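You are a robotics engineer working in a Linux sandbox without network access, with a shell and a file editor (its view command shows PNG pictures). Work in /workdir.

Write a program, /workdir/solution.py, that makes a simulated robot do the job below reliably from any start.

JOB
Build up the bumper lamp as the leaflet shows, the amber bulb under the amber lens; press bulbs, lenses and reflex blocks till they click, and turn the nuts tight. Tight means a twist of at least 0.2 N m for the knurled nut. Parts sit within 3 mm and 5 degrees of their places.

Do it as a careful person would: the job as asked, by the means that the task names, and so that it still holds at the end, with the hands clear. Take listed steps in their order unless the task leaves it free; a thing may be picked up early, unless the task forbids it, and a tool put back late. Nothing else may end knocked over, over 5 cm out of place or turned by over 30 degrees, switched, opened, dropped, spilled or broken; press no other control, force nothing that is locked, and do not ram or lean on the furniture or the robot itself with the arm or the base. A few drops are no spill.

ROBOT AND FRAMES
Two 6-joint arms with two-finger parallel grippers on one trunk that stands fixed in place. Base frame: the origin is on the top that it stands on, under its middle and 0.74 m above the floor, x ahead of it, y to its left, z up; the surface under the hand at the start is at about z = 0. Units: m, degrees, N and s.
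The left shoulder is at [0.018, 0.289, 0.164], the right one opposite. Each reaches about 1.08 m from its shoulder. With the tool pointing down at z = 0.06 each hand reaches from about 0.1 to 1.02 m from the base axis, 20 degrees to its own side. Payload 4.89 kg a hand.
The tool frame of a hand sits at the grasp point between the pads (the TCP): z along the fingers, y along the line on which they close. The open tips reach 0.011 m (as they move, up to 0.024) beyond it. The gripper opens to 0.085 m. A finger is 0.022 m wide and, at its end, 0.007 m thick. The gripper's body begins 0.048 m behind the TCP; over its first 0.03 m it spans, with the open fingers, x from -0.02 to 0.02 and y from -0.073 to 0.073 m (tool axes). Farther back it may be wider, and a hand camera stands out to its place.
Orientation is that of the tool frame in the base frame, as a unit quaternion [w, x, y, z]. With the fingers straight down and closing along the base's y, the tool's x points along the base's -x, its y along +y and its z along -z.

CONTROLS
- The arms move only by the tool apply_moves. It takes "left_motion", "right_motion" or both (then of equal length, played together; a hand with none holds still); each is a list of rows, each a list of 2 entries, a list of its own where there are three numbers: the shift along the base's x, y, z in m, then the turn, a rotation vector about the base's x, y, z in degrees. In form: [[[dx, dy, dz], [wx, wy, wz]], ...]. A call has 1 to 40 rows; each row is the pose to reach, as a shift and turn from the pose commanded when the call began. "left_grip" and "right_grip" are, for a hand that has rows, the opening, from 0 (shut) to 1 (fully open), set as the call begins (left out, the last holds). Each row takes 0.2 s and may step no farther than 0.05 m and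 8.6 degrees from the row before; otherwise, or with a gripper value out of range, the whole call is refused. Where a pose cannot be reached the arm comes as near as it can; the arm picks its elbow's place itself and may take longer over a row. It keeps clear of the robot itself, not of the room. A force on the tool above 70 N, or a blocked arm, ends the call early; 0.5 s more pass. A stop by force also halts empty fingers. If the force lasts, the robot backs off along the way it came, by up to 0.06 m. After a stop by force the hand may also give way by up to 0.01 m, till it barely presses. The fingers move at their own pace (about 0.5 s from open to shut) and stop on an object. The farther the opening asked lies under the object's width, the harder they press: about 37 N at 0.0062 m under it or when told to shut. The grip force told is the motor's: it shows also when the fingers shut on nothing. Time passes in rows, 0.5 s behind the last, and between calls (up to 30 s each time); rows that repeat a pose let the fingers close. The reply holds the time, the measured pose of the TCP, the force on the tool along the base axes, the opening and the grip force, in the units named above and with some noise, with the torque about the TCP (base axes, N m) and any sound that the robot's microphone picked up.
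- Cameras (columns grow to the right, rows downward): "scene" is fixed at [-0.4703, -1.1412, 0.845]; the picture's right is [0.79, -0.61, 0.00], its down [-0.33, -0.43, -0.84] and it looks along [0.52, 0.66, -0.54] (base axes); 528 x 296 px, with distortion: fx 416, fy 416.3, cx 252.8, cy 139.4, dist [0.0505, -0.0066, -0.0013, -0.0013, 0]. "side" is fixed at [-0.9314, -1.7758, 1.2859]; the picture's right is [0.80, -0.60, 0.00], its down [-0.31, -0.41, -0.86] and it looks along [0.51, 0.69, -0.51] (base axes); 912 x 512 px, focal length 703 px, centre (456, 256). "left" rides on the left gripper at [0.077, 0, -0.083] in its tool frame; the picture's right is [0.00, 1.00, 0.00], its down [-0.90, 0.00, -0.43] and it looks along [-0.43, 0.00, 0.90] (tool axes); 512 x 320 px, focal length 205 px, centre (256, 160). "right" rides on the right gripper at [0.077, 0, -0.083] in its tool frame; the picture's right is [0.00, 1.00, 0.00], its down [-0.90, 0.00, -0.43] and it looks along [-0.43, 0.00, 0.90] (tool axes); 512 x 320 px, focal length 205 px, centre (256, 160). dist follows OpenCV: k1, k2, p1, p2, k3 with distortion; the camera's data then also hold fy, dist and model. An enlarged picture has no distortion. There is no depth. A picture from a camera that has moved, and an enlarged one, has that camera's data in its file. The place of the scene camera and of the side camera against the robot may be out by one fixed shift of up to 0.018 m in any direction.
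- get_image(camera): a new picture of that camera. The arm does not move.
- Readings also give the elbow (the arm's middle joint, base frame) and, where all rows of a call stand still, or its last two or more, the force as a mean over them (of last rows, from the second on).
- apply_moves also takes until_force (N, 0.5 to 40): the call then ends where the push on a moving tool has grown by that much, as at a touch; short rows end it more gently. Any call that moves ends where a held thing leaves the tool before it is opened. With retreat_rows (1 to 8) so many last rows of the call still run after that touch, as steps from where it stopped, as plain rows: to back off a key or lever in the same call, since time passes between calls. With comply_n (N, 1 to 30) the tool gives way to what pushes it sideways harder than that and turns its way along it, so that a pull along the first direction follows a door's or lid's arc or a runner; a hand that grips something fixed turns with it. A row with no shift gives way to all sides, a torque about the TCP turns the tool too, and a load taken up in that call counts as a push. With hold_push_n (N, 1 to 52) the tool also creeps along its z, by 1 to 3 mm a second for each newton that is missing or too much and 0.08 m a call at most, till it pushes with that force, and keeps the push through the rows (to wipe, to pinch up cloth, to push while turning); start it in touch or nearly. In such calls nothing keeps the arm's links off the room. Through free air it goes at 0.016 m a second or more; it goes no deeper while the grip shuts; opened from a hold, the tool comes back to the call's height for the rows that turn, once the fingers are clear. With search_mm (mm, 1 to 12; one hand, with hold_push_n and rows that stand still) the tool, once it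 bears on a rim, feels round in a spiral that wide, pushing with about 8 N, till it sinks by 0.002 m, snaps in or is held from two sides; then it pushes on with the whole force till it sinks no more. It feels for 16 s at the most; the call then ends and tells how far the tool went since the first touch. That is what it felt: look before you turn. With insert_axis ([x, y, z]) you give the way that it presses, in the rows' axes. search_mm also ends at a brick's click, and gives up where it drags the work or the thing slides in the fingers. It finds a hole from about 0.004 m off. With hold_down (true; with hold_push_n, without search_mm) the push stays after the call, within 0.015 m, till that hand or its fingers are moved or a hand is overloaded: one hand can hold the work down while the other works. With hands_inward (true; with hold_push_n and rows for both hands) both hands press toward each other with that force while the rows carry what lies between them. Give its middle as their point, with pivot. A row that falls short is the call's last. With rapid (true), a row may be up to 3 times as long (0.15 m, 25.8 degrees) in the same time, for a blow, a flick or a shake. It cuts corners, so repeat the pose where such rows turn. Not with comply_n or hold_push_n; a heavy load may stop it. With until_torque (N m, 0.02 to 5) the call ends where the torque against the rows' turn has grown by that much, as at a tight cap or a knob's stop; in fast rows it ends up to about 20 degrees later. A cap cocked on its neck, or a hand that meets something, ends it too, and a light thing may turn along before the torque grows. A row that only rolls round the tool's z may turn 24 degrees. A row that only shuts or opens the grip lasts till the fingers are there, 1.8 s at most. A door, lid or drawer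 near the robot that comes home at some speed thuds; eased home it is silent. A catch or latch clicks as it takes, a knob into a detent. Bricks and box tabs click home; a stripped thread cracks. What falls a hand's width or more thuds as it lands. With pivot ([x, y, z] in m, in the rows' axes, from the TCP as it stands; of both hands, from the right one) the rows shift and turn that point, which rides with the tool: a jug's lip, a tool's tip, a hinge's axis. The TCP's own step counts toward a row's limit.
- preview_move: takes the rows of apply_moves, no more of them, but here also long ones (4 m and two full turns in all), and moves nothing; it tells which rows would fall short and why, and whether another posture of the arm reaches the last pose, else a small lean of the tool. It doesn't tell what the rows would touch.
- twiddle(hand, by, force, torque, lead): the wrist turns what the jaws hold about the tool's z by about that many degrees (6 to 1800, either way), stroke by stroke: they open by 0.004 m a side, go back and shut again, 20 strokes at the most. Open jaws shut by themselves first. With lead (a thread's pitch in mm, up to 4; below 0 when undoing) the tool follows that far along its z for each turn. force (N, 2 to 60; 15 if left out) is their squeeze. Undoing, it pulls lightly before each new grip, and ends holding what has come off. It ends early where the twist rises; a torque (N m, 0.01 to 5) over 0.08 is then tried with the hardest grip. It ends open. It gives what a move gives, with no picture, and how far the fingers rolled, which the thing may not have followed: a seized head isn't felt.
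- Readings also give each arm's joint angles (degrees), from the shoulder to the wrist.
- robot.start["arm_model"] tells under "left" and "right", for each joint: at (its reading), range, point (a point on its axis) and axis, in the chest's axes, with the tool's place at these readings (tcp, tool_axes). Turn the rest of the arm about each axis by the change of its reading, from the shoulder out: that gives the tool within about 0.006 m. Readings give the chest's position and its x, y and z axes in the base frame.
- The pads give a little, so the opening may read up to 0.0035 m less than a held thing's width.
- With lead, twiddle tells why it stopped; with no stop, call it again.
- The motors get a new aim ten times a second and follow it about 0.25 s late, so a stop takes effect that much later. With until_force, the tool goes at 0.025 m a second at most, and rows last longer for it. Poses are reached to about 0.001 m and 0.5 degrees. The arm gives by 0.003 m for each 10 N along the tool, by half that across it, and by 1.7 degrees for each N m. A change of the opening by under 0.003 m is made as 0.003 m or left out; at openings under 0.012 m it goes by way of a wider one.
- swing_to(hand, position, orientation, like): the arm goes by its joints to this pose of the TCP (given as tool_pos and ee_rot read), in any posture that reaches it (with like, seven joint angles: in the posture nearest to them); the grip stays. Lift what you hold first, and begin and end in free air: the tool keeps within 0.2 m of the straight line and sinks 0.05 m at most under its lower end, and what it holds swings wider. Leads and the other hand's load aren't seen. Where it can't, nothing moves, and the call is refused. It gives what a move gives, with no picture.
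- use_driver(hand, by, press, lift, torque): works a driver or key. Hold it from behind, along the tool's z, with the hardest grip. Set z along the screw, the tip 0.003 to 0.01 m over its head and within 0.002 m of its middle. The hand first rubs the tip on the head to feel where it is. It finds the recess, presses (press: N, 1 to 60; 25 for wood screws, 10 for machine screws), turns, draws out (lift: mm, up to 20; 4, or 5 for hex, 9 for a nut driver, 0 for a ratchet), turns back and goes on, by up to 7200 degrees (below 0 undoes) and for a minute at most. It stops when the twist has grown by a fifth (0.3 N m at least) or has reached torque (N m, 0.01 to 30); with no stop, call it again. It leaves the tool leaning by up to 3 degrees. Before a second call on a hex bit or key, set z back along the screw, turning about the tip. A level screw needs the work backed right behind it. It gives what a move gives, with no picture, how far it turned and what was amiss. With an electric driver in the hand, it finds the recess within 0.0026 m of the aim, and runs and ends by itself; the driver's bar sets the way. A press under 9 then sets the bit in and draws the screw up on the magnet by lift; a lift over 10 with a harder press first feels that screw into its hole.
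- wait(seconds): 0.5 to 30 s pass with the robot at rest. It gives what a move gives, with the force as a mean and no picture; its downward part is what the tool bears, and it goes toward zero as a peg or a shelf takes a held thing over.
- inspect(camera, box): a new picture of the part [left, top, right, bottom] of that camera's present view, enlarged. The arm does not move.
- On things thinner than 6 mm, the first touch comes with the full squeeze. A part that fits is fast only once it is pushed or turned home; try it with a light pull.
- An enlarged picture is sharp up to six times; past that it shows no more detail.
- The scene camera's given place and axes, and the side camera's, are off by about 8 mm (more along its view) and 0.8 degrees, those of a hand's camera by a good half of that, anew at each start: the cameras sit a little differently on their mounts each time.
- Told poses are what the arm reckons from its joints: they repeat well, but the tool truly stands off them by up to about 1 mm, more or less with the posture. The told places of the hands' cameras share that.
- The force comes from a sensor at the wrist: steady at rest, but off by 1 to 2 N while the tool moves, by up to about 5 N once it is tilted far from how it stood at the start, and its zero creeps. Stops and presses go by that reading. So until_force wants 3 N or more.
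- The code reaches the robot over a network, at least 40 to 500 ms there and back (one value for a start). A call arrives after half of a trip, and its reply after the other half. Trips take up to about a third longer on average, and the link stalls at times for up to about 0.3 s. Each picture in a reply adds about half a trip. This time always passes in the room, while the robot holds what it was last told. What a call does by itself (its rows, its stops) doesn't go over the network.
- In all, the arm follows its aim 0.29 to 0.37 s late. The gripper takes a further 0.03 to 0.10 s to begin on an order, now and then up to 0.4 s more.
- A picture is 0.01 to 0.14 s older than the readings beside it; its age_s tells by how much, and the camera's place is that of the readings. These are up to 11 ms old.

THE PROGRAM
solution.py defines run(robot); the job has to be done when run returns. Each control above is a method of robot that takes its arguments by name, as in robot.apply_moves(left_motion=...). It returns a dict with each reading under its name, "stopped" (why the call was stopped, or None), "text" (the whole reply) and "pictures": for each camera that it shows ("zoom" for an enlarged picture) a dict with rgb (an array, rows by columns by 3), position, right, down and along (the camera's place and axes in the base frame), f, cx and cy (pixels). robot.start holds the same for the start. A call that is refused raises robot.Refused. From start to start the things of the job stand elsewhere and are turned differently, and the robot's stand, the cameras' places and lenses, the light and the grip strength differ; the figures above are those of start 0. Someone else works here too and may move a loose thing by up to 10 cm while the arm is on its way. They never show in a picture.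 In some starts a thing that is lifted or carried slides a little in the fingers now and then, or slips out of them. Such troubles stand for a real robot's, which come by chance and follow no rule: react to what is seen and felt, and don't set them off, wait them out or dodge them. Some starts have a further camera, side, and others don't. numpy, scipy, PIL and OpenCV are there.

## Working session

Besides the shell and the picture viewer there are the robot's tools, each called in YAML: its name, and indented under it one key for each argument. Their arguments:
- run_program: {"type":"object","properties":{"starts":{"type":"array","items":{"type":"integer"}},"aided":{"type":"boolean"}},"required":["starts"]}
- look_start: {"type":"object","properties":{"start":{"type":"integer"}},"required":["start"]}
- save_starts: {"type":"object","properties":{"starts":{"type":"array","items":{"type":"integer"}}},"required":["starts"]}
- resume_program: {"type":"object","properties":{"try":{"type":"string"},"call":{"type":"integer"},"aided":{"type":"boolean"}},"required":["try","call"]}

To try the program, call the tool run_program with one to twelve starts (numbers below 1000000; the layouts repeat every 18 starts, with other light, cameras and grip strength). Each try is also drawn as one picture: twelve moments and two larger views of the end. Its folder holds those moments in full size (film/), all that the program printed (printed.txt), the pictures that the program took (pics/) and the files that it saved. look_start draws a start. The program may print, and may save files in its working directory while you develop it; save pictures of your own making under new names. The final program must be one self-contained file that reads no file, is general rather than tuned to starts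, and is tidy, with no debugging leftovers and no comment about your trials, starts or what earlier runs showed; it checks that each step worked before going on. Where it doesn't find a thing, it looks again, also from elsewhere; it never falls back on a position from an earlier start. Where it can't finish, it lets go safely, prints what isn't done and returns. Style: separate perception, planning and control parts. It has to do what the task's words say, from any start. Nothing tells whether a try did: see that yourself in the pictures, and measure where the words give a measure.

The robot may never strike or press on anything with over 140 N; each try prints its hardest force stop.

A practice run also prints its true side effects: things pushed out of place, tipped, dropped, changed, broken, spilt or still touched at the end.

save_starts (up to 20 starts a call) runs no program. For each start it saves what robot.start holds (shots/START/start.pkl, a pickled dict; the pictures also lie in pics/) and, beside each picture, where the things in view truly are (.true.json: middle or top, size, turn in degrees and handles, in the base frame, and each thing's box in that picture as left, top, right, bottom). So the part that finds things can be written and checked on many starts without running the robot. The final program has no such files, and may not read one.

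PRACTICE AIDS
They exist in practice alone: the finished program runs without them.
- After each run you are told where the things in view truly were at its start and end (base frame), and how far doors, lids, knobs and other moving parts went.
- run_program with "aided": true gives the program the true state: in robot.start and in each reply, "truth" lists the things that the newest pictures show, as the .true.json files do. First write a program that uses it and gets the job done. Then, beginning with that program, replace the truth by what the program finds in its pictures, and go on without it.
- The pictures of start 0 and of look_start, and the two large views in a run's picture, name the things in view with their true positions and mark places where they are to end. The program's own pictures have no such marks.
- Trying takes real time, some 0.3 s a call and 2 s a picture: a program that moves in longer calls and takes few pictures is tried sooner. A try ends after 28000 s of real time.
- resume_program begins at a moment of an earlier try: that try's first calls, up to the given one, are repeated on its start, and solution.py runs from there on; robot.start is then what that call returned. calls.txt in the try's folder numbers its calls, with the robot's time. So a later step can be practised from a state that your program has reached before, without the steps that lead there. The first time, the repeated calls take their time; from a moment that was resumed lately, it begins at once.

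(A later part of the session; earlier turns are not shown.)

```bash
cd /workdir && ls && ls src exp tmp runs | head -120 && wc -l src/*.py
```

```text
build.py
exp
lib.py
pics
runs
shots
solution.py
src
src_020
src_022
src_023
start0
tmp
exp:
bezeldrop.py
close.py
common.py
drop.py
explore.py
full.py
m.py
m1.py
m2.py
m3.py
m4.py
selfcol.py
survey.py
views.py
where.py

runs:
002_start1
003_start0
004_start0
005_start0
006_start0
007_start0
008_start0
009_start1
010_start2
011_start10
011_start11
011_start15
011_start16
011_start31
011_start4
011_start50
011_start6
011_start7
011_start8
011_start9
012_start7
013_start7
014_start7
015_start7
016_start7
017_start7
018_start7
019_start7
020_start0
020_start1
020_start2
020_start3
021_start1
022_start3
022_start4
022_start8
023_start20
023_start23
023_start24
023_start25
023_start26
023_start32
024_start20

src:
00_head.py
10_shape.py
20_picture.py
25_edges.py
30_find.py
40_kin.py
45_space.py
50_world.py
55_grasp.py
60_control.py
65_rig.py
70_scout.py
80_work.py
90_job.py

tmp:
a.png
b.png
big.py
bulbs.pkl
cstat.py
dev.py
dimfit.py
edit.py
ends.png
ends.py
ends2.py
ends3.py
ends4.py
ev.py
ev_held.py
ev_lens.py
ev_sw.py
fix1.pkl
h3.pkl
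held.py
hfit.py
hfit2.py
hfit3.py
hfit4.py
lensfit.py
log.txt
m0.png
m1.png
mkb.py
mkworlds.py
mont.py
p0.txt
p1.txt
pfit.py
pfit2.py
plantest.py
propfit.py
pt2.py
pt3.py
rec.py
rep.py
   162 src/00_head.py
   246 src/10_shape.py
   159 src/20_picture.py
   153 src/25_edges.py
   362 src/30_find.py
   127 src/40_kin.py
   129 src/45_space.py
    61 src/50_world.py
   260 src/55_grasp.py
   139 src/60_control.py
    89 src/65_rig.py
   260 src/70_scout.py
   249 src/80_work.py
    73 src/90_job.py
  2469 total
```

```bash
cd /workdir && ls runs/024_start20 && grep -v -E " down False| shut |STATE| spot " runs/024_start20/log.txt | cut -c1-220 | tail -70
```

```text
calls.txt
film
film.png
kept.pkl
log.txt
pics
printed.txt
replies.txt
solution.py
 642 #428 ===== bezel 0
 642 #428 leg bezel (left True 2.011 0.006 [35.0 0.0 16.5 180.0 0.0 0.0] [249.5 251.1 36.1 -0.1 0.1 -89.8])
 657 #433 refit bezel 0.5791 0.7417 [-0.4 1.0 0.3 0.1 -0.0 0.1]
 668 #439 DROP bezel [356.7 224.8 138.5 1.6 -0.5 -178.3]
 670 #440 TROUBLE let go on purpose
 672 #442 TROUBLE the bezel slipped out of the fingers
 740 #449 fallen bezel (0.8958 0.9915 [342.8 263.7 58.6 25.9 4.9 158.4])
 740 #449 ADD bezel [342.8 263.7 58.6 25.9 4.9 158.4] [0.2993 0.1124 0.9475] (lamp bezel [-0.218 0.6514 -0.4023] -21 19)
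 740 #449 leg bezel (left True 2.182 0.006 [35.0 0.0 16.5 180.0 0.0 0.0] [249.5 251.1 36.1 -0.1 0.1 -89.8])
 760 #451 refit bezel 0.6334 0.7458 [0.3 0.3 -0.0 -0.0 -0.1 -0.0]
 771 #457 DROP bezel [271.7 260.5 110.9 -2.1 2.7 -106.1]
 772 #458 TROUBLE let go on purpose
 774 #460 TROUBLE the bezel slipped out of the fingers
 836 #467 fallen bezel (0.9562 0.9917 [359.7 248.7 14.2 7.5 -10.8 -101.4])
 836 #467 ADD bezel [359.7 248.7 14.2 7.5 -10.8 -101.4] [0.01549 0.1989 0.9799] (lamp bezel [-0.307 1.68 0.2319] 78 168)
 836 #467 leg bezel (left True 2.867 0.006 [-35.0 0.0 16.5 0.0 180.0 0.0] [249.5 251.1 36.1 0.1 0.1 90.2])
 855 #469 refit bezel 0.5372 0.7542 [0.9 -0.2 -0.4 0.1 -0.0 -0.0]
 859 #473 TROUBLE the left arm was stopped: stopped in row 2 (left hand): the held thing left the tool; the commanded pose is now the measured one
 861 #475 TROUBLE the bezel slipped out of the fingers
 919 #482 fallen bezel (0.9567 1 [363.5 244.9 13.7 8.2 -12.3 -103.6])
 919 #482 ADD bezel [363.5 244.9 13.7 8.2 -12.3 -103.6] [0.01585 0.2217 0.975] (lamp bezel [-0.4718 0.8501 -0.2688] 76 168)
 919 #482 leg bezel (left True 3.281 0.006 [-35.0 0.0 16.5 0.0 180.0 0.0] [249.5 251.1 36.1 0.1 0.1 90.2])
 938 #484 refit bezel 0.4979 0.7583 [0.6 0.4 0.3 -0.1 0.0 -0.1]
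 952 #491 DROP bezel [255.1 252.3 109.1 0.3 0.4 90.2]
 954 #492 TROUBLE let go on purpose
 956 #494 TROUBLE the bezel slipped out of the fingers
1016 #501 fallen bezel (0.9323 0.9847 [355.7 270.7 12.2 -1.8 1.5 97.2])
1016 #501 ADD bezel [355.7 270.7 12.2 -1.8 1.5 97.2] [-0.03571 -0.0003605 0.9994] (lamp bezel [-0.2511 1.684 -0.8138] -83 2)
1016 #501 leg bezel (left True 1.954 0.006 [-35.0 0.0 16.5 0.0 180.0 0.0] [249.5 251.1 36.1 0.1 0.1 90.2])
1037 #504 refit bezel 0.5154 0.7375 [-0.6 -1.3 0.4 0.2 0.0 -0.0]
1047 #510 DROP bezel [240.0 249.8 138.9 0.0 0.3 90.3]
1048 #511 TROUBLE let go on purpose
1050 #513 TROUBLE the bezel slipped out of the fingers
1111 #520 fallen bezel (0.9677 1 [139.1 256.6 11.9 -3.5 -4.7 78.0])
1111 #520 ADD bezel [139.1 256.6 11.9 -3.5 -4.7 78.0] [0.02284 -0.09106 0.9956] (lamp bezel [-0.9243 0.5668 0.8698] -102 175)
1112 #520 leg bezel (right True 3.205 0.006 [-35.0 0.0 16.5 0.0 180.0 0.0] [249.5 251.1 36.1 0.1 0.1 90.2])
1141 #525 refit bezel 0.4838 0.675 [1.6 -2.4 -0.2 0.2 -0.1 -0.4]
1141 #525 TROUBLE the bezel is not where it was
1199 #531 fallen bezel (0.9035 0.9831 [140.6 255.1 11.1 -3.9 -4.8 77.7])
1199 #531 ADD bezel [140.6 255.1 11.1 -3.9 -4.8 77.7] [0.02023 -0.09734 0.995] (lamp bezel [0.5673 -0.9385 0.1406] -102 175)
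1199 #531 leg bezel (right True 3.272 0.006 [-35.0 0.0 16.5 0.0 180.0 0.0] [249.5 251.1 36.1 0.1 0.1 90.2])
1216 #533 refit bezel 0.4712 0.675 [-0.1 -1.0 -0.0 0.2 -0.0 -0.0]
1216 #533 TROUBLE the bezel is not where it was
1216 #533 FAILED the bezel could not be fitted
```

```bash
cd /workdir && cat src/00_head.py src/10_shape.py
```

```text
"""Builds up the rear bumper lamp: reflectors, bulbs, lenses, reflex blocks, bezel and nuts.

The file has five parts: geometry, part models, perception, planning and control; the job
itself comes last. Lengths are in metres, angles in degrees, poses are 4 x 4 matrices.
"""
import copy
import dataclasses
import functools
import itertools
from dataclasses import dataclass, field

import cv2
import numpy as np
from scipy import ndimage
from scipy.optimize import least_squares
from scipy.spatial import ConvexHull
from scipy.spatial.transform import Rotation

MM = 0.001
HANDS = ("left", "right")
X, Y, Z = np.eye(3)


class Trouble(Exception):
    """A step did not work out; the text says what was seen or felt."""


class NoWay(Trouble):
    """A move was given up before it began."""


class Stuck(Trouble):
    """A part would not go into its seat from the grasp in which it is held."""


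class Lost(Trouble):
    """A part has to be looked for."""

    def __init__(self, thing, text):
        super().__init__(f"the {thing.kind.name} {text}")
        self.thing = thing


# ======================================================================================
# Geometry
# ======================================================================================

def pose(rot=None, at=(0, 0, 0)):
    out = np.eye(4)
    if rot is not None:
        out[:3, :3] = rot
    out[:3, 3] = at
    return out


def shift(*vector):
    return pose(at=np.ravel(vector))


def turn(axis, degrees):
    return pose(Rotation.from_rotvec(np.asarray(axis, float) * degrees, degrees=True).as_matrix())


def raised(p, height):
    return shift(0, 0, height) @ p


def inverse(p):
    return pose(p[:3, :3].T, -p[:3, :3].T @ p[:3, 3])


def carry(p, points):
    """Points given in the frame p, expressed in its parent frame."""
    return np.asarray(points) @ p[:3, :3].T + p[:3, 3]


def unit(v):
    return v / np.maximum(np.linalg.norm(v, axis=-1, keepdims=True), 1e-12)


def rotvec(rot):
    return Rotation.from_matrix(rot).as_rotvec(degrees=True)


def from_step(step):
    """The pose of a step: three shifts, then a rotation vector."""
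    return pose(Rotation.from_rotvec(step[3:], degrees=True).as_matrix(), step[:3])


def to_step(p):
    return np.r_[p[:3, 3], rotvec(p[:3, :3])]


def nudge(p, step):
    """The pose p shifted along, and turned on the spot about, its parent's axes."""
    return pose(from_step(step)[:3, :3] @ p[:3, :3], p[:3, 3] + step[:3])


def step_between(a, b):
    """The step by which nudge takes a to b."""
    return np.r_[b[:3, 3] - a[:3, 3], rotvec(b[:3, :3] @ a[:3, :3].T)]


def gap_between(a, b):
    """How far apart two poses are: (metres, degrees)."""
    step = step_between(a, b)
    return np.linalg.norm(step[:3]), np.linalg.norm(step[3:])


def line_of_poses(a, b, stride, swing):
    """Evenly spaced poses from a (left out) to b."""
    far, angle = gap_between(a, b)
    count = max(1, int(np.ceil(max(far / stride, angle / swing))))
    step = step_between(a, b)
    return [nudge(a, step * k / count) for k in range(1, count + 1)]


def angle_between(u, v):
    return np.degrees(np.arccos(np.clip(unit(u) @ unit(v), -1, 1)))


def corners(half, centre=(0, 0, 0)):
    return np.array(list(itertools.product((-1, 1), repeat=3))) * np.asarray(half) + centre


def ring(radius, z, count=32):
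    a = np.arange(count) * 2 * np.pi / count
    return np.c_[radius * np.cos(a), radius * np.sin(a), np.full(count, z)]


def rectangle(half_x, half_y, z, centre=(0, 0)):
    return np.array([[centre[0] + i * half_x, centre[1] + j * half_y, z]
                     for i, j in ((1, 1), (-1, 1), (-1, -1), (1, -1))], float)


def rounded(half_x, half_y, radius, z):
    arc = ring(radius, z, 16) @ turn(Z, 11.25)[:3, :3].T
    radius *= np.cos(np.radians(11.25))
    return arc + np.sign(arc) * [half_x - radius, half_y - radius, 0]


def level_grid(reach, stride):
    """Level shifts within a circle, nearest first."""
    steps = np.arange(-round(reach / stride), round(reach / stride) + 1) * stride
    grid = np.array([[x, y, 0] for x in steps for y in steps if np.hypot(x, y) <= reach + stride / 2])
    return grid[np.argsort(np.linalg.norm(grid, axis=1), kind="stable")]


def ball_grid(reach, stride):
    """Shifts within a ball, nearest first."""
    level = level_grid(reach, stride)
    grid = np.concatenate([level + z * Z for z in np.unique(level[:, 0])])
    far = np.linalg.norm(grid, axis=1)
    return grid[np.argsort(far, kind="stable")][:np.sum(far <= reach + stride / 4)]


DOWN = pose(np.diag([-1.0, 1.0, -1.0]))


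def tool_at(at, yaw=0.0, lean=0.0):
    """A tool pose: fingers down, the wrist leaning away from the camera's side by lean."""
    return shift(at) @ turn(Z, yaw) @ turn(Y, lean) @ DOWN


# ======================================================================================
# Models of the things (sizes in this part are in millimetres)
# ======================================================================================

ANY, LIGHT, DARK = np.zeros(3), np.full(3, 1 / 3), np.full(3, -1 / 3)
REDDISH, YELLOWISH, BLUISH = np.array([1, -0.5, -0.5]), np.array([0.3, 0.7, -1]), np.array([-1, 0.2, 0.8])
WARM, BRASSY = np.array([0.9, 0.2, -0.3]), np.array([0, 1.5, -1.5])


class Shape:
    """The edges by which a thing is seen. An edge's tone tells how its inner side differs in colour."""

    def __init__(self, middle=0.0):
        self.origin = middle * Z
        self.edges = np.zeros((0, 6, 3))  # start, end, the two faces' normals, inward, tone
        self.creases = np.zeros(0, bool)
        self.solids = []

    def _add(self, start, end, first, second, inward, tone, creases):
        columns = (start - self.origin) * MM, (end - self.origin) * MM, first, second, inward, tone
        self.edges = np.r_[self.edges, np.stack(np.broadcast_arrays(*columns), axis=1)]
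        self.creases = np.r_[self.creases, np.full(len(start), creases)]
        return self

    def solid(self, points):
        """A convex piece that hides what lies behind it."""
        self.solids.append(np.unique(ConvexHull((points - self.origin) * MM).equations.round(7), axis=0))
        return self

    def outline(self, points, tone):
        """The outline of a convex piece, from whichever side it is seen."""
        hull = ConvexHull(points)
        face, corner = np.nonzero(hull.neighbors > np.arange(len(hull.simplices))[:, None])
        first, second = hull.equations[face, :3], hull.equations[hull.neighbors[face, corner], :3]
        bent = np.sum(first * second, axis=1) < 0.99999
        start, end = (points[hull.simplices[face, (corner + k) % 3]][bent] for k in (1, 2))
        return self._add(start, end, first[bent], second[bent], -unit(first + second)[bent], tone, False)

    def body(self, points, tone):
        return self.outline(points, tone).solid(points)

    def window(self, points, facing, tone):
        """The rim of an opening that one looks through."""
        following = np.roll(points, -1, axis=0)
        walls = unit(np.cross(Z, following - points))
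        return self._add(points, following, facing, walls, -unit(facing + walls), tone, False)

    def lines(self, start, end, facing):
        return self._add(start, end, facing, facing, unit(np.cross(facing, end - start)), ANY, True)

    def loop(self, points, facing, tone=ANY):
        """A flat closed line that shows from the side it is facing."""
        following = np.roll(points, -1, axis=0)
        inward = unit(np.cross(facing, following - points))
        inward *= np.sign(np.sum(inward * (points.mean(axis=0) - points)))
        return self._add(points, following, facing, facing, inward, tone, True)

    def in_any_light(self):
        """The same shape for when its pale parts may be shaded, and so darker than what is behind them."""
        shape = copy.deepcopy(self)
        shape.edges[shape.edges[:, 5].sum(axis=1) > 0.5, 5] = ANY
        return shape


def block_of(half_x, half_y, low, high, centre=(0, 0)):
    return np.r_[rectangle(half_x, half_y, low, centre), rectangle(half_x, half_y, high, centre)]


def box_of(points):
    low, high = points.min(axis=0) * MM, points.max(axis=0) * MM
    return shift((low + high) / 2), (high - low) / 2


@dataclass(eq=False)
class Kind:
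    """A sort of thing: how it looks, the boxes that it fills and the ways in which it can lie."""
    name: str
    colour: str
    shape: Shape
    boxes: list
    rests: list = field(default_factory=lambda: [np.eye(4)])
    yaws: range = range(0, 180, 10)
    pattern: float = 0.0  # the pitch of the pattern by which its top is told from its bottom

    @property
    def half(self):
        return np.max([np.abs(carry(at, corners(half))).max(axis=0) for at, half in self.boxes], axis=0)


@dataclass(eq=False)
class Thing:
    kind: Kind
    pose: np.ndarray
    fitted: bool = False
    top_known: bool = False

    @property
    def at(self):
        return self.pose[:3, 3]

    @property
    def in_doubt(self):
        """Whether it is still open which end is the top."""
        return bool(self.kind.pattern) and not self.top_known

    def boxes(self):
        return [(self.pose @ at, half) for at, half in self.kind.boxes]

    def corners(self, margin=0.0):
        return np.concatenate([carry(at, corners(half + margin)) for at, half in self.boxes()])

    def skin(self):
        """Points all along the thing's edges."""
        start, end = self.kind.shape.edges[:, 0], self.kind.shape.edges[:, 1]
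        return carry(self.pose, np.linspace(start, end, 6, endpoint=False).reshape(-1, 3))


def boxy_part(name, colour, shape, size, pattern=0.0):
    """A part whose origin is its middle and that can lie on any face; the first rest is upright."""
    half = np.array(size) * MM / 2
    rests = [shift(half[2] * Z), shift(half[1] * Z) @ turn(X, 90), shift(half[0] * Z) @ turn(Y, 90)]
    return Kind(name, colour, shape, [(np.eye(4), half)], rests, pattern=pattern * MM)


def reflector():
    shape = Shape(10.25).outline(np.r_[block_of(25.8, 17.5, 0, 19.1), rectangle(24.7, 16.4, 20.5)], ANY)
    rings = [rectangle(25.8, 17.5, 0), rectangle(25.8, 17.5, 19.1), rectangle(24.7, 16.4, 20.5),
             rectangle(23.35, 14.9, 20.5), rectangle(11.5, 7.05, 7.4), rectangle(11.5, 7.05, 0)]
    for k in range(4):
        shape.solid(np.concatenate([points[[k - 1, k]] for points in rings]))
    shape.loop(rings[3], Z).lines(rings[3], rings[4], Z).loop(rings[4], Z).loop(rings[5], -Z, DARK)
    kind = boxy_part("reflector", "grey", shape, (51.6, 35, 20.5))
    kind.rests.append(kind.rests[0] @ turn(X, 180))
    return kind


def bulb_shape(tone=None):
    """The black wedge base and the glass; without a tone, the glass only hides what is behind it."""
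    profile = ((5.5, 14), (8.9, 18), (9.95, 22), (9.95, 35), (8.1, 39.1), (5.3, 41.1), (1, 42))
    glass = np.concatenate([ring(radius, z, 20) for radius, z in profile])
    shape = Shape(21).body(np.r_[rectangle(6.8, 1.8, 0), block_of(8, 3, 1.2, 13.9)], DARK).solid(glass)
    return shape if tone is None else shape.outline(glass, tone)


def bulb(name, colour, tone):
    rests = [shift(0.01 * Z) @ turn(Y, 90) @ turn(Z, roll) for roll in (0, -45, 45, 90)]
    boxes = [box_of(block_of(10, 10, -7, 21)), box_of(block_of(8, 3, -21, -7))]
    return Kind(name, colour, bulb_shape(tone), boxes, rests, range(0, 360, 12))


def lens(colour, tone):
    points = np.r_[rounded(27.9, 19.3, 2.1, 0.9), rounded(29.7, 21.1, 3.9, 3.5), rounded(29.7, 21.1, 3.9, 50.5),
                   rounded(28, 19.4, 2.4, 52.6), rectangle(24.5, 17, 53.7)]
    return boxy_part(colour + " lens", colour, Shape(26.75).body(points, tone), (60, 43.2, 53.5), 3.9)


def reflex_block():
    points = np.r_[block_of(10.95, 21.45, 0.3, 23.9), rectangle(8.85, 19.35, 26)]
    return boxy_part("reflex block", "red", Shape(13).body(points, REDDISH), (22, 43.2, 26), 3.0)


def nut():
    points = np.r_[ring(12.1, 0), ring(12.9, 0.8), ring(12.9, 14.2), ring(12.1, 15)]
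    return Kind("nut", "brass", Shape(7.5).body(points, BRASSY), [box_of(block_of(13, 13, -7.5, 7.5))],
                [shift(0.0075 * Z)], range(1))


def bezel():
    shape = Shape(5.75).outline(np.r_[rounded(167.8, 28.9, 6, 0.2), rounded(167.8, 28.9, 6, 11.3)], DARK)
    pieces = []
    for side, z in ((-1, 0.2), (1, 11.3)):
        shape.window(rectangle(121.8, 22.55, z), side * Z, DARK)
        shape.loop(ring(4, 11.3, 12) + 150 * side * X, Z, DARK)
        pieces += [block_of(165, 3.15, 0.2, 11.3, (0, 25.75 * side)), block_of(23, 27, 0.2, 11.3, (144.8 * side, 0))]
    for piece in pieces:
        shape.solid(piece)
    boxes = [box_of(piece - shape.origin) for piece in pieces]
    return Kind("bezel", "black", shape, boxes, [shift(0.015 * Z)], range(0, 180, 3))


BAYS, END_BAYS, STUDS = (-64, 0, 64), (-109, 109), (-150, 150)
FLOOR, RIM, SOCKET_TOP, STUD_TOP, STRIP_PLACE = 24, 30.2, 37.5, 55, (37.5, 11.1)


def housing():
    shape = Shape().body(block_of(168, 28.9, 11.1, RIM), DARK).loop(rectangle(121.7, 23.05, RIM), Z)
    shape.loop(rectangle(189.7, 50.45, 11.1, (0, 6.5)), Z).solid(block_of(189.7, 50.45, 0, 11, (0, 6.5)))
    pieces = [block_of(190, 51, 0, 11, (0, 6.5)), block_of(168, 29, 0, RIM), block_of(187, 19, 0, 25)]
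    for x in BAYS:
        shape.loop(rectangle(11.1, 6.7, SOCKET_TOP, (x, 0)), Z, LIGHT)
        shape.loop(rectangle(8.3, 3.3, SOCKET_TOP - 0.2, (x, 0)), Z, DARK)
        shape.loop(rectangle(26.1, 4.6, STRIP_PLACE[1], (x, STRIP_PLACE[0])), Z, X)
        pieces.append(block_of(11.5, 7, FLOOR, SOCKET_TOP + 0.5, (x, 0)))
    for x in STUDS:
        shape.body(np.r_[ring(2.9, RIM, 12), ring(2.9, STUD_TOP, 12)] + x * X, LIGHT)
        pieces.append(block_of(3, 3, RIM, STUD_TOP, (x, 0)))
    return Kind("housing", "dark", shape, [box_of(piece) for piece in pieces], yaws=range(0, 360, 3))


def leaflet():
    face = np.array([[210, -96.5, 0], [210, 57, 265], [-210, 57, 265], [-210, -96.5, 0]])
    slope = np.degrees(np.arctan2(153.5, 265))
    shape = Shape().loop(face, turn(X, -slope)[:3, :3] @ -Y, WARM).solid(np.r_[face, rectangle(210, 96.5, 0)])
    slab = shift(face.mean(axis=0) * MM) @ turn(X, -slope) @ shift(0.03 * Y), np.array([213, 33, 153]) * MM
    return Kind("leaflet", "white", shape, [slab, box_of(block_of(213, 25, 0, 268, (0, 75)))])


def prop(name, colour, tone, pieces):
    shape = Shape()
    for piece in pieces:
        shape.body(piece, tone)
    return Kind(name, colour, shape, [box_of(piece) for piece in pieces], yaws=range(0, 180, 5))


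REFLECTOR, BLOCK, NUT, BEZEL, HOUSING, LEAFLET = reflector(), reflex_block(), nut(), bezel(), housing(), leaflet()
BULBS = CLEAR_BULB, AMBER_BULB = bulb("clear bulb", "white", LIGHT), bulb("amber bulb", "amber", WARM)
WEDGE = bulb_shape()
LENSES = {"white": lens("white", LIGHT), "red": lens("red", REDDISH), "amber": lens("amber", YELLOWISH)}
KIT = {REFLECTOR: 3, CLEAR_BULB: 2, AMBER_BULB: 1, **dict.fromkeys(LENSES.values(), 1), BLOCK: 2, BEZEL: 1, NUT: 2}
PROPS = (prop("parts box", "brown", YELLOWISH, [block_of(110, 60, 0, 100)]),
         prop("bulb stand", "blue", BLUISH, [block_of(74.5, 24, 0, 4)]
              + [block_of(12.5, 8, 4, 16, (x, 0)) for x in (-50, 0, 50)]),
         prop("bezel rest", "brown", YELLOWISH, [block_of(101, 9, 0, 2)]
              + [block_of(6.5, 37.5, 0, 12, (x, 0)) for x in (-101, 101)]))


@dataclass
class Fitting:
    """How a part goes in. Heights are those of its middle: at home, and from there up."""
    height: float
    hover: float
    entry: float
    push: float
    slack: float  # so far short of where the hand takes it, the part is in its seat all the same
    clicks: bool = False
    let_go: tuple = (0,)


FITTINGS = {REFLECTOR: Fitting(34.3, 30, 17, 8, 3),
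            **dict.fromkeys(BULBS, Fitting(49, 28, 13, 10, 1.6, True, (1.5, 3, 4.5))),
            **dict.fromkeys(LENSES.values(), Fitting(50.75, 64, 10, 10, 4.2, True)),
            BLOCK: Fitting(37, 64, 10, 10, 4.2, True),
            BEZEL: Fitting(36, 58, 28, 10, 3),
            NUT: Fitting(49.3, 30, 18, 5, 3, False, (7,))}
```

```bash
cd /workdir && cat src/20_picture.py src/25_edges.py
```

```text
# ======================================================================================
# Perception: pictures
# ======================================================================================

WIDE_SIZE = np.array([512, 320])
CAMERA_MOUNT = pose(Rotation.from_euler("xyz", [-25.5, 0, 90], degrees=True).as_matrix(), [0.0768, 0, -0.0836])


def behind_solids(points, eye, solids, slack):
    """Which points are hidden from the eye by convex solids that are shrunk by slack."""
    hidden = np.zeros(len(points), bool)
    for planes in solids:
        slope = (eye - points) @ planes[:, :3].T
        slope[np.abs(slope) < 1e-12] = 1e-12
        cross = -(points @ planes[:, :3].T + planes[:, 3] + slack) / slope
        enter = np.where(slope < 0, cross, 0).max(axis=1).clip(0)
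        leave = np.where(slope > 0, cross, 1).min(axis=1).clip(None, 1)
        hidden |= enter < leave
    return hidden


@functools.cache
def finger_solids(opening):
    """The gripper as convex pieces in the tool frame, for an opening in millimetres."""
    tip, half, hand = fingertip(opening * MM) / MM, opening / 2, Shape()
    for side in (-1, 1):
        hand.solid(corners([11, 3.8, 20], [0, side * (half + 3.8), tip - 20]))
        hand.solid(np.r_[corners([19.5, 9, 7], [0, side * (half + 6), tip - 46]),
                         corners([14, 8, 8], [0, side * (half + 26), tip - 50]),
                         corners([19.5, 30, 8], [0, side * 36, -85])])
    return hand.solid(corners([20, 40, 30], [0, 0, -78])).solids


class View:
    """What a hand's camera can see from one posture of the robot."""

    def __init__(self, camera, focal, tool, opening, rods):
        self.pose, self.f, self.tool, self.opening, self.rods = camera, focal, tool, opening, rods
        self.size, self.centre = WIDE_SIZE, WIDE_SIZE / 2 - 0.5

    @property
    def eye(self):
        return self.pose[:3, 3]

    def project(self, points):
        local = (points - self.eye) @ self.pose[:3, :3]
        return local[..., :2] / np.maximum(local[..., 2:], 1e-3) * self.f + self.centre

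    def rays(self, pixels):
        flat = (np.asarray(pixels, float) - self.centre) / self.f
        return np.concatenate([flat, np.ones_like(flat[..., :1])], axis=-1) @ self.pose[:3, :3].T

    def on_level(self, pixels, height):
        rays = self.rays(pixels)
        return self.eye + rays * (height - self.eye[2]) / rays[..., 2:]

    def scale(self, point):
        """Pixels for each metre at that point."""
        return self.f / ((point - self.eye) @ self.pose[:3, 2])

    def shows(self, points, others=()):
        """Which points are in the picture and hidden neither by the robot nor by other things."""
        pixels = self.project(points)
        seen = np.all((pixels >= 2) & (pixels <= self.size - 3), axis=1)
        seen &= (points - self.eye) @ self.pose[:3, 2] > 0.01
        into = inverse(self.tool)
        fingers = finger_solids(round(self.opening / MM))
        seen[seen] = ~behind_solids(carry(into, points[seen]), carry(into, self.eye), fingers, -0.0012)
        for thing in others:
            outline = self.project(thing.corners(0.002))
            near = seen & np.all((pixels >= outline.min(axis=0)) & (pixels <= outline.max(axis=0)), axis=1)
            if near.any():
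                into = inverse(thing.pose)
                seen[near] = ~behind_solids(carry(into, points[near]), carry(into, self.eye),
                                            thing.kind.shape.solids, -0.0001)
        if seen.any():
            seen[seen] = self._past_rods(points[seen] - self.eye)
        return seen

    def _past_rods(self, sights):
        starts, ends, radii = self.rods
        counts = (np.linalg.norm(ends - starts, axis=1) / radii * 1.5).astype(int) + 2
        beads = np.concatenate([np.linspace(*rod) for rod in zip(starts, ends, counts)]) - self.eye
        ahead = beads @ self.pose[:3, 2] > 0
        beads, radii = beads[ahead], np.repeat(radii, counts)[ahead]
        length, along = np.sum(sights * sights, axis=1)[:, None], sights @ beads.T
        t = np.clip(along / length, 0, 1)
        return np.all(np.sum(beads * beads, axis=1) - 2 * t * along + t * t * length > radii ** 2, axis=1)


class Picture(View):
    """A picture from a hand's camera. The camera's told place is corrected by the fix."""

    def __init__(self, data, fix, hand, tool, opening, rods):
        axes = Rotation.from_matrix(np.c_[data["right"], data["down"], data["along"]]).as_matrix()
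        self.told = pose(axes, data["position"])
        super().__init__(self.told @ fix, data["f"], tool, opening, rods)
        self.hand, self.rgb = hand, np.asarray(data["rgb"])
        self.size, self.centre = np.array(self.rgb.shape[1::-1]), np.array([data["cx"], data["cy"]]) - 0.5
        self.smooth = cv2.GaussianBlur(self.rgb.astype(np.float32), (0, 0), 0.8)

    def pixels(self, stride=1):
        return np.stack(np.meshgrid(*(np.arange(stride // 2, n, stride) for n in self.size)), axis=-1)

    def covered(self, things, margin=0.0):
        """The pixels that the things' boxes cover."""
        mask = np.zeros(self.rgb.shape[:2], np.uint8)
        for thing in things:
            for at, half in thing.boxes():
                points = carry(at, corners(half + margin))
                if np.any((points - self.eye) @ self.pose[:3, 2] > 0.01):
                    hull = cv2.convexHull(self.project(points).clip(-2e4, 2e4).round().astype(np.int32))
                    cv2.fillConvexPoly(mask, hull, 1)
        return mask > 0

    def open_pixels(self, within=None, level=0.0):
        """The pixels that look past the robot at a level (None: at the hand's distance), and into a box if given."""
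        grid = self.pixels(4)
        points = (self.eye + 0.13 * self.rays(grid) if level is None else self.on_level(grid, level)).reshape(-1, 3)
        seen = self.shows(points) & (box_distance(points, within) < 0 if within else True)
        seen = cv2.erode(seen.reshape(grid.shape[:2]).astype(np.uint8), np.ones((3, 3), np.uint8))
        return cv2.resize(seen, tuple(self.size.tolist()), interpolation=cv2.INTER_NEAREST) > 0

    def changes(self, before):
        """The pixels that differ from an earlier picture from the same place."""
        old = look_up(before.smooth, before.project(self.on_level(self.pixels(), 0.01)), cv2.BORDER_REPLICATE)
        old *= np.median((self.smooth + 1) / (old + 1), axis=(0, 1))
        near = np.ones((3, 3), np.uint8)
        beyond = np.maximum(self.smooth - cv2.dilate(old, near), cv2.erode(old, near) - self.smooth)
        return np.max(beyond / (old + 30), axis=2) > 0.11

    def colours(self, bench):
        """Masks by colour, judged against the shade of the pixels that mostly show the bench."""
        u, v = np.moveaxis(self.pixels() / 256 - [1, 0.6], -1, 0).astype(np.float32)
        terms, light = np.stack([np.ones_like(u), u, v, u * u, u * v, v * v], axis=-1), np.log(self.smooth + 2)
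        picked = bench[::4, ::4] if bench[::4, ::4].sum() > 100 else np.ones_like(bench[::4, ::4])
        some_terms, some_light = terms[::4, ::4][picked], light[::4, ::4][picked]
        miss = some_light - np.percentile(some_light, 55, axis=0)
        for width in (0.2, 0.12, 0.08):
            plain = np.abs(miss).max(axis=1) <= max(width, np.percentile(np.abs(miss).max(axis=1), 10))
            rows = some_terms[plain]
            shade = np.linalg.solve(rows.T @ rows + np.diag([0, 3, 3, 10, 10, 10]), rows.T @ some_light[plain])
            miss = some_light - some_terms @ shade
        hue, strength, value = cv2.split(cv2.cvtColor(np.exp(light - terms @ shade).astype(np.float32),
                                                      cv2.COLOR_RGB2HSV))
        plain, strong = strength < 0.25, (strength > 0.55) & (value > 0.25)
        return {"red": strong & ((hue < 10) | (hue > 345)),
                "amber": strong & (hue > 14) & (hue < 33) & (value > 0.7),
                "brass": strong & (hue > 35) & (hue < 52),
                "brown": ~plain & (strength < 0.6) & (hue > 25) & (hue < 36),
                "blue": strong & (hue > 195) & (hue < 235),
                "white": plain & (value > 1.2),
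                "pale": plain & (value > 0.6),
                "grey": plain & ((value < 0.7) | (value > 1.25)),
                "dark": plain & (value < 0.7),
                "black": (strength < 0.4) & (value < 0.42),
                "odd": (strength > 0.35) | (value < 0.62) | (value > 1.22)}


# ======================================================================================
# Perception: fitting a model's edges to pictures
# ======================================================================================

SWELL = 0.1 * MM  # by about so much do glare and shade make a thing look larger or smaller


def edge_points(shape, at, picture, count):
    """Evenly spread points on the edges that face the camera: (points, image normals pointing in, tones)."""
    start, end, first, second, inward, tone = shape.edges.transpose(1, 0, 2)
    eye = carry(inverse(at), picture.eye)
    fronts = [np.sum((eye - start) * normal, axis=1) > 0 for normal in (first, second)]
    shown = np.nonzero((fronts[0] != fronts[1]) | (shape.creases & fronts[0]))[0]
    run = picture.project(carry(at, end[shown])) - picture.project(carry(at, start[shown]))
    if len(shown) == 0:
        return np.zeros((0, 3)), np.zeros((0, 2)), np.zeros((0, 3))
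    lengths = np.linalg.norm(run, axis=1)
    total = np.cumsum(lengths)
    marks = (np.arange(count) + 0.5) / count * total[-1]
    index = np.searchsorted(total, marks)
    edge, t = shown[index], 1 - (total[index] - marks) / lengths[index]
    local = start[edge] + t[:, None] * (end - start)[edge]
    points = carry(at, local)
    normals = unit(run[index]) @ [[0, 1], [-1, 0]]
    inside = picture.project(carry(at, local + 1e-4 * inward[edge])) - picture.project(points)
    normals *= np.where(np.sum(inside * normals, axis=1) < 0, -1, 1)[:, None]
    keep = ~behind_solids(local, eye, shape.solids, 0.00015)
    return points[keep], normals[keep], tone[edge][keep]


def hue_apart(slopes, colours, brightness):
    """Colour slopes (..., 3) in which mere shading, even of a coloured face, comes out grey."""
    shading = slopes.mean(axis=-1, keepdims=True)
    return shading + (slopes * colours.mean(axis=-1, keepdims=True) - colours * shading) / (1.5 * brightness + 20)


def contrast(slopes, tones):
    """How strongly colour slopes (..., 3) speak for edges of those tones."""
    return np.where(np.any(tones != 0, axis=-1), np.sum(slopes * tones, axis=-1),
                    0.7 * np.sqrt(np.mean(slopes ** 2, axis=-1)))


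def look_up(image, pixels, border=cv2.BORDER_CONSTANT):
    flat = pixels.reshape(len(pixels), -1, 2).astype(np.float32)
    found = cv2.remap(image, flat, None, cv2.INTER_LINEAR, borderMode=border)
    return found.reshape(pixels.shape[:-1] + image.shape[2:])


def edge_offsets(picture, pixels, normals, tones, reach):
    """How far along each normal the picture's edge lies (pixels), and how clear it is (0 to 1)."""
    steps = np.arange(-int(reach) - 3, int(reach) + 4)
    across = normals @ [[0, 1], [-1, 0]]
    grid = (pixels[:, None, None] + steps[:, None, None] * normals[:, None, None]
            + np.array([-2, 0, 2])[:, None] * across[:, None, None])
    profile = look_up(picture.smooth, grid, cv2.BORDER_REPLICATE).mean(axis=2)
    slopes = hue_apart((profile[:, 2:] - profile[:, :-2]) / 2, profile[:, 1:-1], profile.mean(axis=(1, 2), keepdims=True))
    strength = contrast(slopes, tones[:, None])
    before, middle, after = strength[:, :-2], strength[:, 1:-1], strength[:, 2:]
    peaks = np.where((middle >= before) & (middle > after), np.clip(middle, 0, None), 0)
    best = np.argmax(peaks ** 0.7 * np.exp(-(steps[2:-2] / (reach + 1)) ** 2), axis=1)
    rows = np.arange(len(pixels))
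    b, m, a = before[rows, best], middle[rows, best], after[rows, best]
    fine = np.clip(0.5 * (a - b) / np.maximum(2 * m - a - b, 1e-6), -0.5, 0.5)
    peak = peaks[rows, best]
    return steps[2:-2][best] + fine, peak ** 2 / (peak ** 2 + 2.0 ** 2)


@dataclass
class Fit:
    """A fitted pose, the share of its edges in view that the pictures bear out, the share in view, and its spread."""
    pose: np.ndarray
    score: float = 0.0
    seen: float = 0.0
    spread: np.ndarray = field(default_factory=lambda: np.eye(6))

    @property
    def merit(self):
        return self.score * np.sqrt(self.seen)


def fit_edges(shape, start, pictures, freedom, reach=3 * MM, others=(), frame=np.eye(3), looseness=0.4 * MM):
    """Moves a model from its start until its edges lie on the pictures' edges.

    freedom tells how far the pose may be off: three shifts and three turns along the frame's axes.
    Where there are several pictures, each may be off on its own by about the looseness.
    """
    axes = np.kron(np.eye(2), frame)
    size, count = 7 + 2 * len(pictures), 240
    prior = np.eye(size) / (looseness if len(pictures) > 1 else 1e-6) ** 2
    prior[:6, :6], prior[-1, -1] = axes @ np.diag(1 / np.square(freedom)) @ axes.T, 1 / SWELL ** 2
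    at, slips, shrink, fit = start, np.zeros((len(pictures), 2)), 0.0, Fit(start)
    for span in np.r_[np.geomspace(reach, 0.5 * MM, 7), 0.4 * MM, 0.4 * MM]:
        rows, misses, weights, scales, in_view = [], [], [], [], 0.0
        for k, picture in enumerate(pictures):
            points, normals, tones = edge_points(shape, at, picture, count)
            seen = picture.shows(points, others)
            if not seen.any():
                continue
            points, normals, tones, in_view = points[seen], normals[seen], tones[seen], in_view + seen.mean()
            scale, pixels = picture.scale(points)[:, None], picture.project(points)
            typical = float(np.median(scale))
            offsets, clear = edge_offsets(picture, pixels + (slips[k] + shrink * normals) * typical, normals, tones,
                                          max(2.0, span * typical))
            lean = -np.sum(normals * (pixels - picture.centre), axis=1) / picture.f
            pull = np.c_[normals, lean] @ picture.pose[:3, :3].T * scale
            row = np.zeros((len(points), size))
            row[:, :6] = np.c_[pull, np.radians(np.cross(points - at[:3, 3], pull))]
            row[:, 6 + 2 * k:8 + 2 * k], row[:, -1] = normals * typical, typical
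            rows.append(row), misses.append(offsets), weights.append(clear)
            scales.append(np.full(len(points), typical))
        if sum(map(len, rows)) < 12:
            return Fit(start)
        rows, misses, weights, scales = map(np.concatenate, (rows, misses, weights, scales))
        moved, change = np.r_[step_between(start, at), slips.ravel(), shrink], np.zeros(size)
        for narrowing in (1, 0.6, 0.4, 0.4):
            width = np.maximum(0.7, narrowing * span * scales)
            trust = weights / (1 + ((misses - rows @ change) / width) ** 2) ** 2 / (4 * width ** 2)
            normal = rows.T @ (rows * trust[:, None]) + prior
            change = np.linalg.solve(normal, rows.T @ (trust * misses) - prior @ moved)
        at, slips, shrink = nudge(at, change[:6]), slips + change[6:-1].reshape(-1, 2), shrink + change[-1]
        close = np.abs(misses - rows @ change) < np.maximum(1.0, 0.3 * MM * scales)
        fit = Fit(at, float(np.mean(weights * close)), in_view / len(pictures), np.linalg.inv(normal)[:6, :6])
    return fit


def scan_edges(shape, poses, shifts, pictures, masks, keep=1, count=90):
    """Tries every pose at every shift and returns those with the best colour slopes under their edges.

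    The shifts begin with the nearest ones. They are either the same for all poses or given for each.
    """
    shifts = np.broadcast_to(shifts, (len(poses),) + shifts.shape[-2:])
    stride = np.median(np.linalg.norm(shifts[:, 1] - shifts[:, 0], axis=1))
    scores, counts = np.zeros((2,) + shifts.shape[:2])
    for picture, mask in zip(pictures, masks):
        scale = picture.f / np.linalg.norm(poses[0][:3, 3] - picture.eye)
        blur = max(0.8, 0.6 * stride * scale)
        image = cv2.GaussianBlur(picture.smooth, (0, 0), blur)
        slopes = [hue_apart(slope, image, image.mean(axis=2, keepdims=True)) for slope in np.gradient(image, axis=(1, 0))]
        slopes, mask = np.concatenate(slopes, axis=2) * blur, mask.astype(np.float32)
        for k, at in enumerate(poses):
            points, normals, tones = edge_points(shape, at, picture, count)
            if len(points) == 0:
                continue
            pixels = picture.project(points[:, None] + shifts[k])
            found, weights = look_up(slopes, pixels), look_up(mask, pixels)
            across = found[..., :3] * normals[:, None, :1] + found[..., 3:] * normals[:, None, 1:]
            strength = contrast(across, tones[:, None])
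            scores[k] += np.sum(weights * strength / (np.abs(strength) + 6), axis=0)
            counts[k] += weights.sum(axis=0)
    scores /= counts + 0.3 * count * np.sqrt(len(pictures))
    return [shift(shifts[k, np.argmax(scores[k])]) @ poses[k] for k in np.argsort(-scores.max(axis=1))[:keep]]
```

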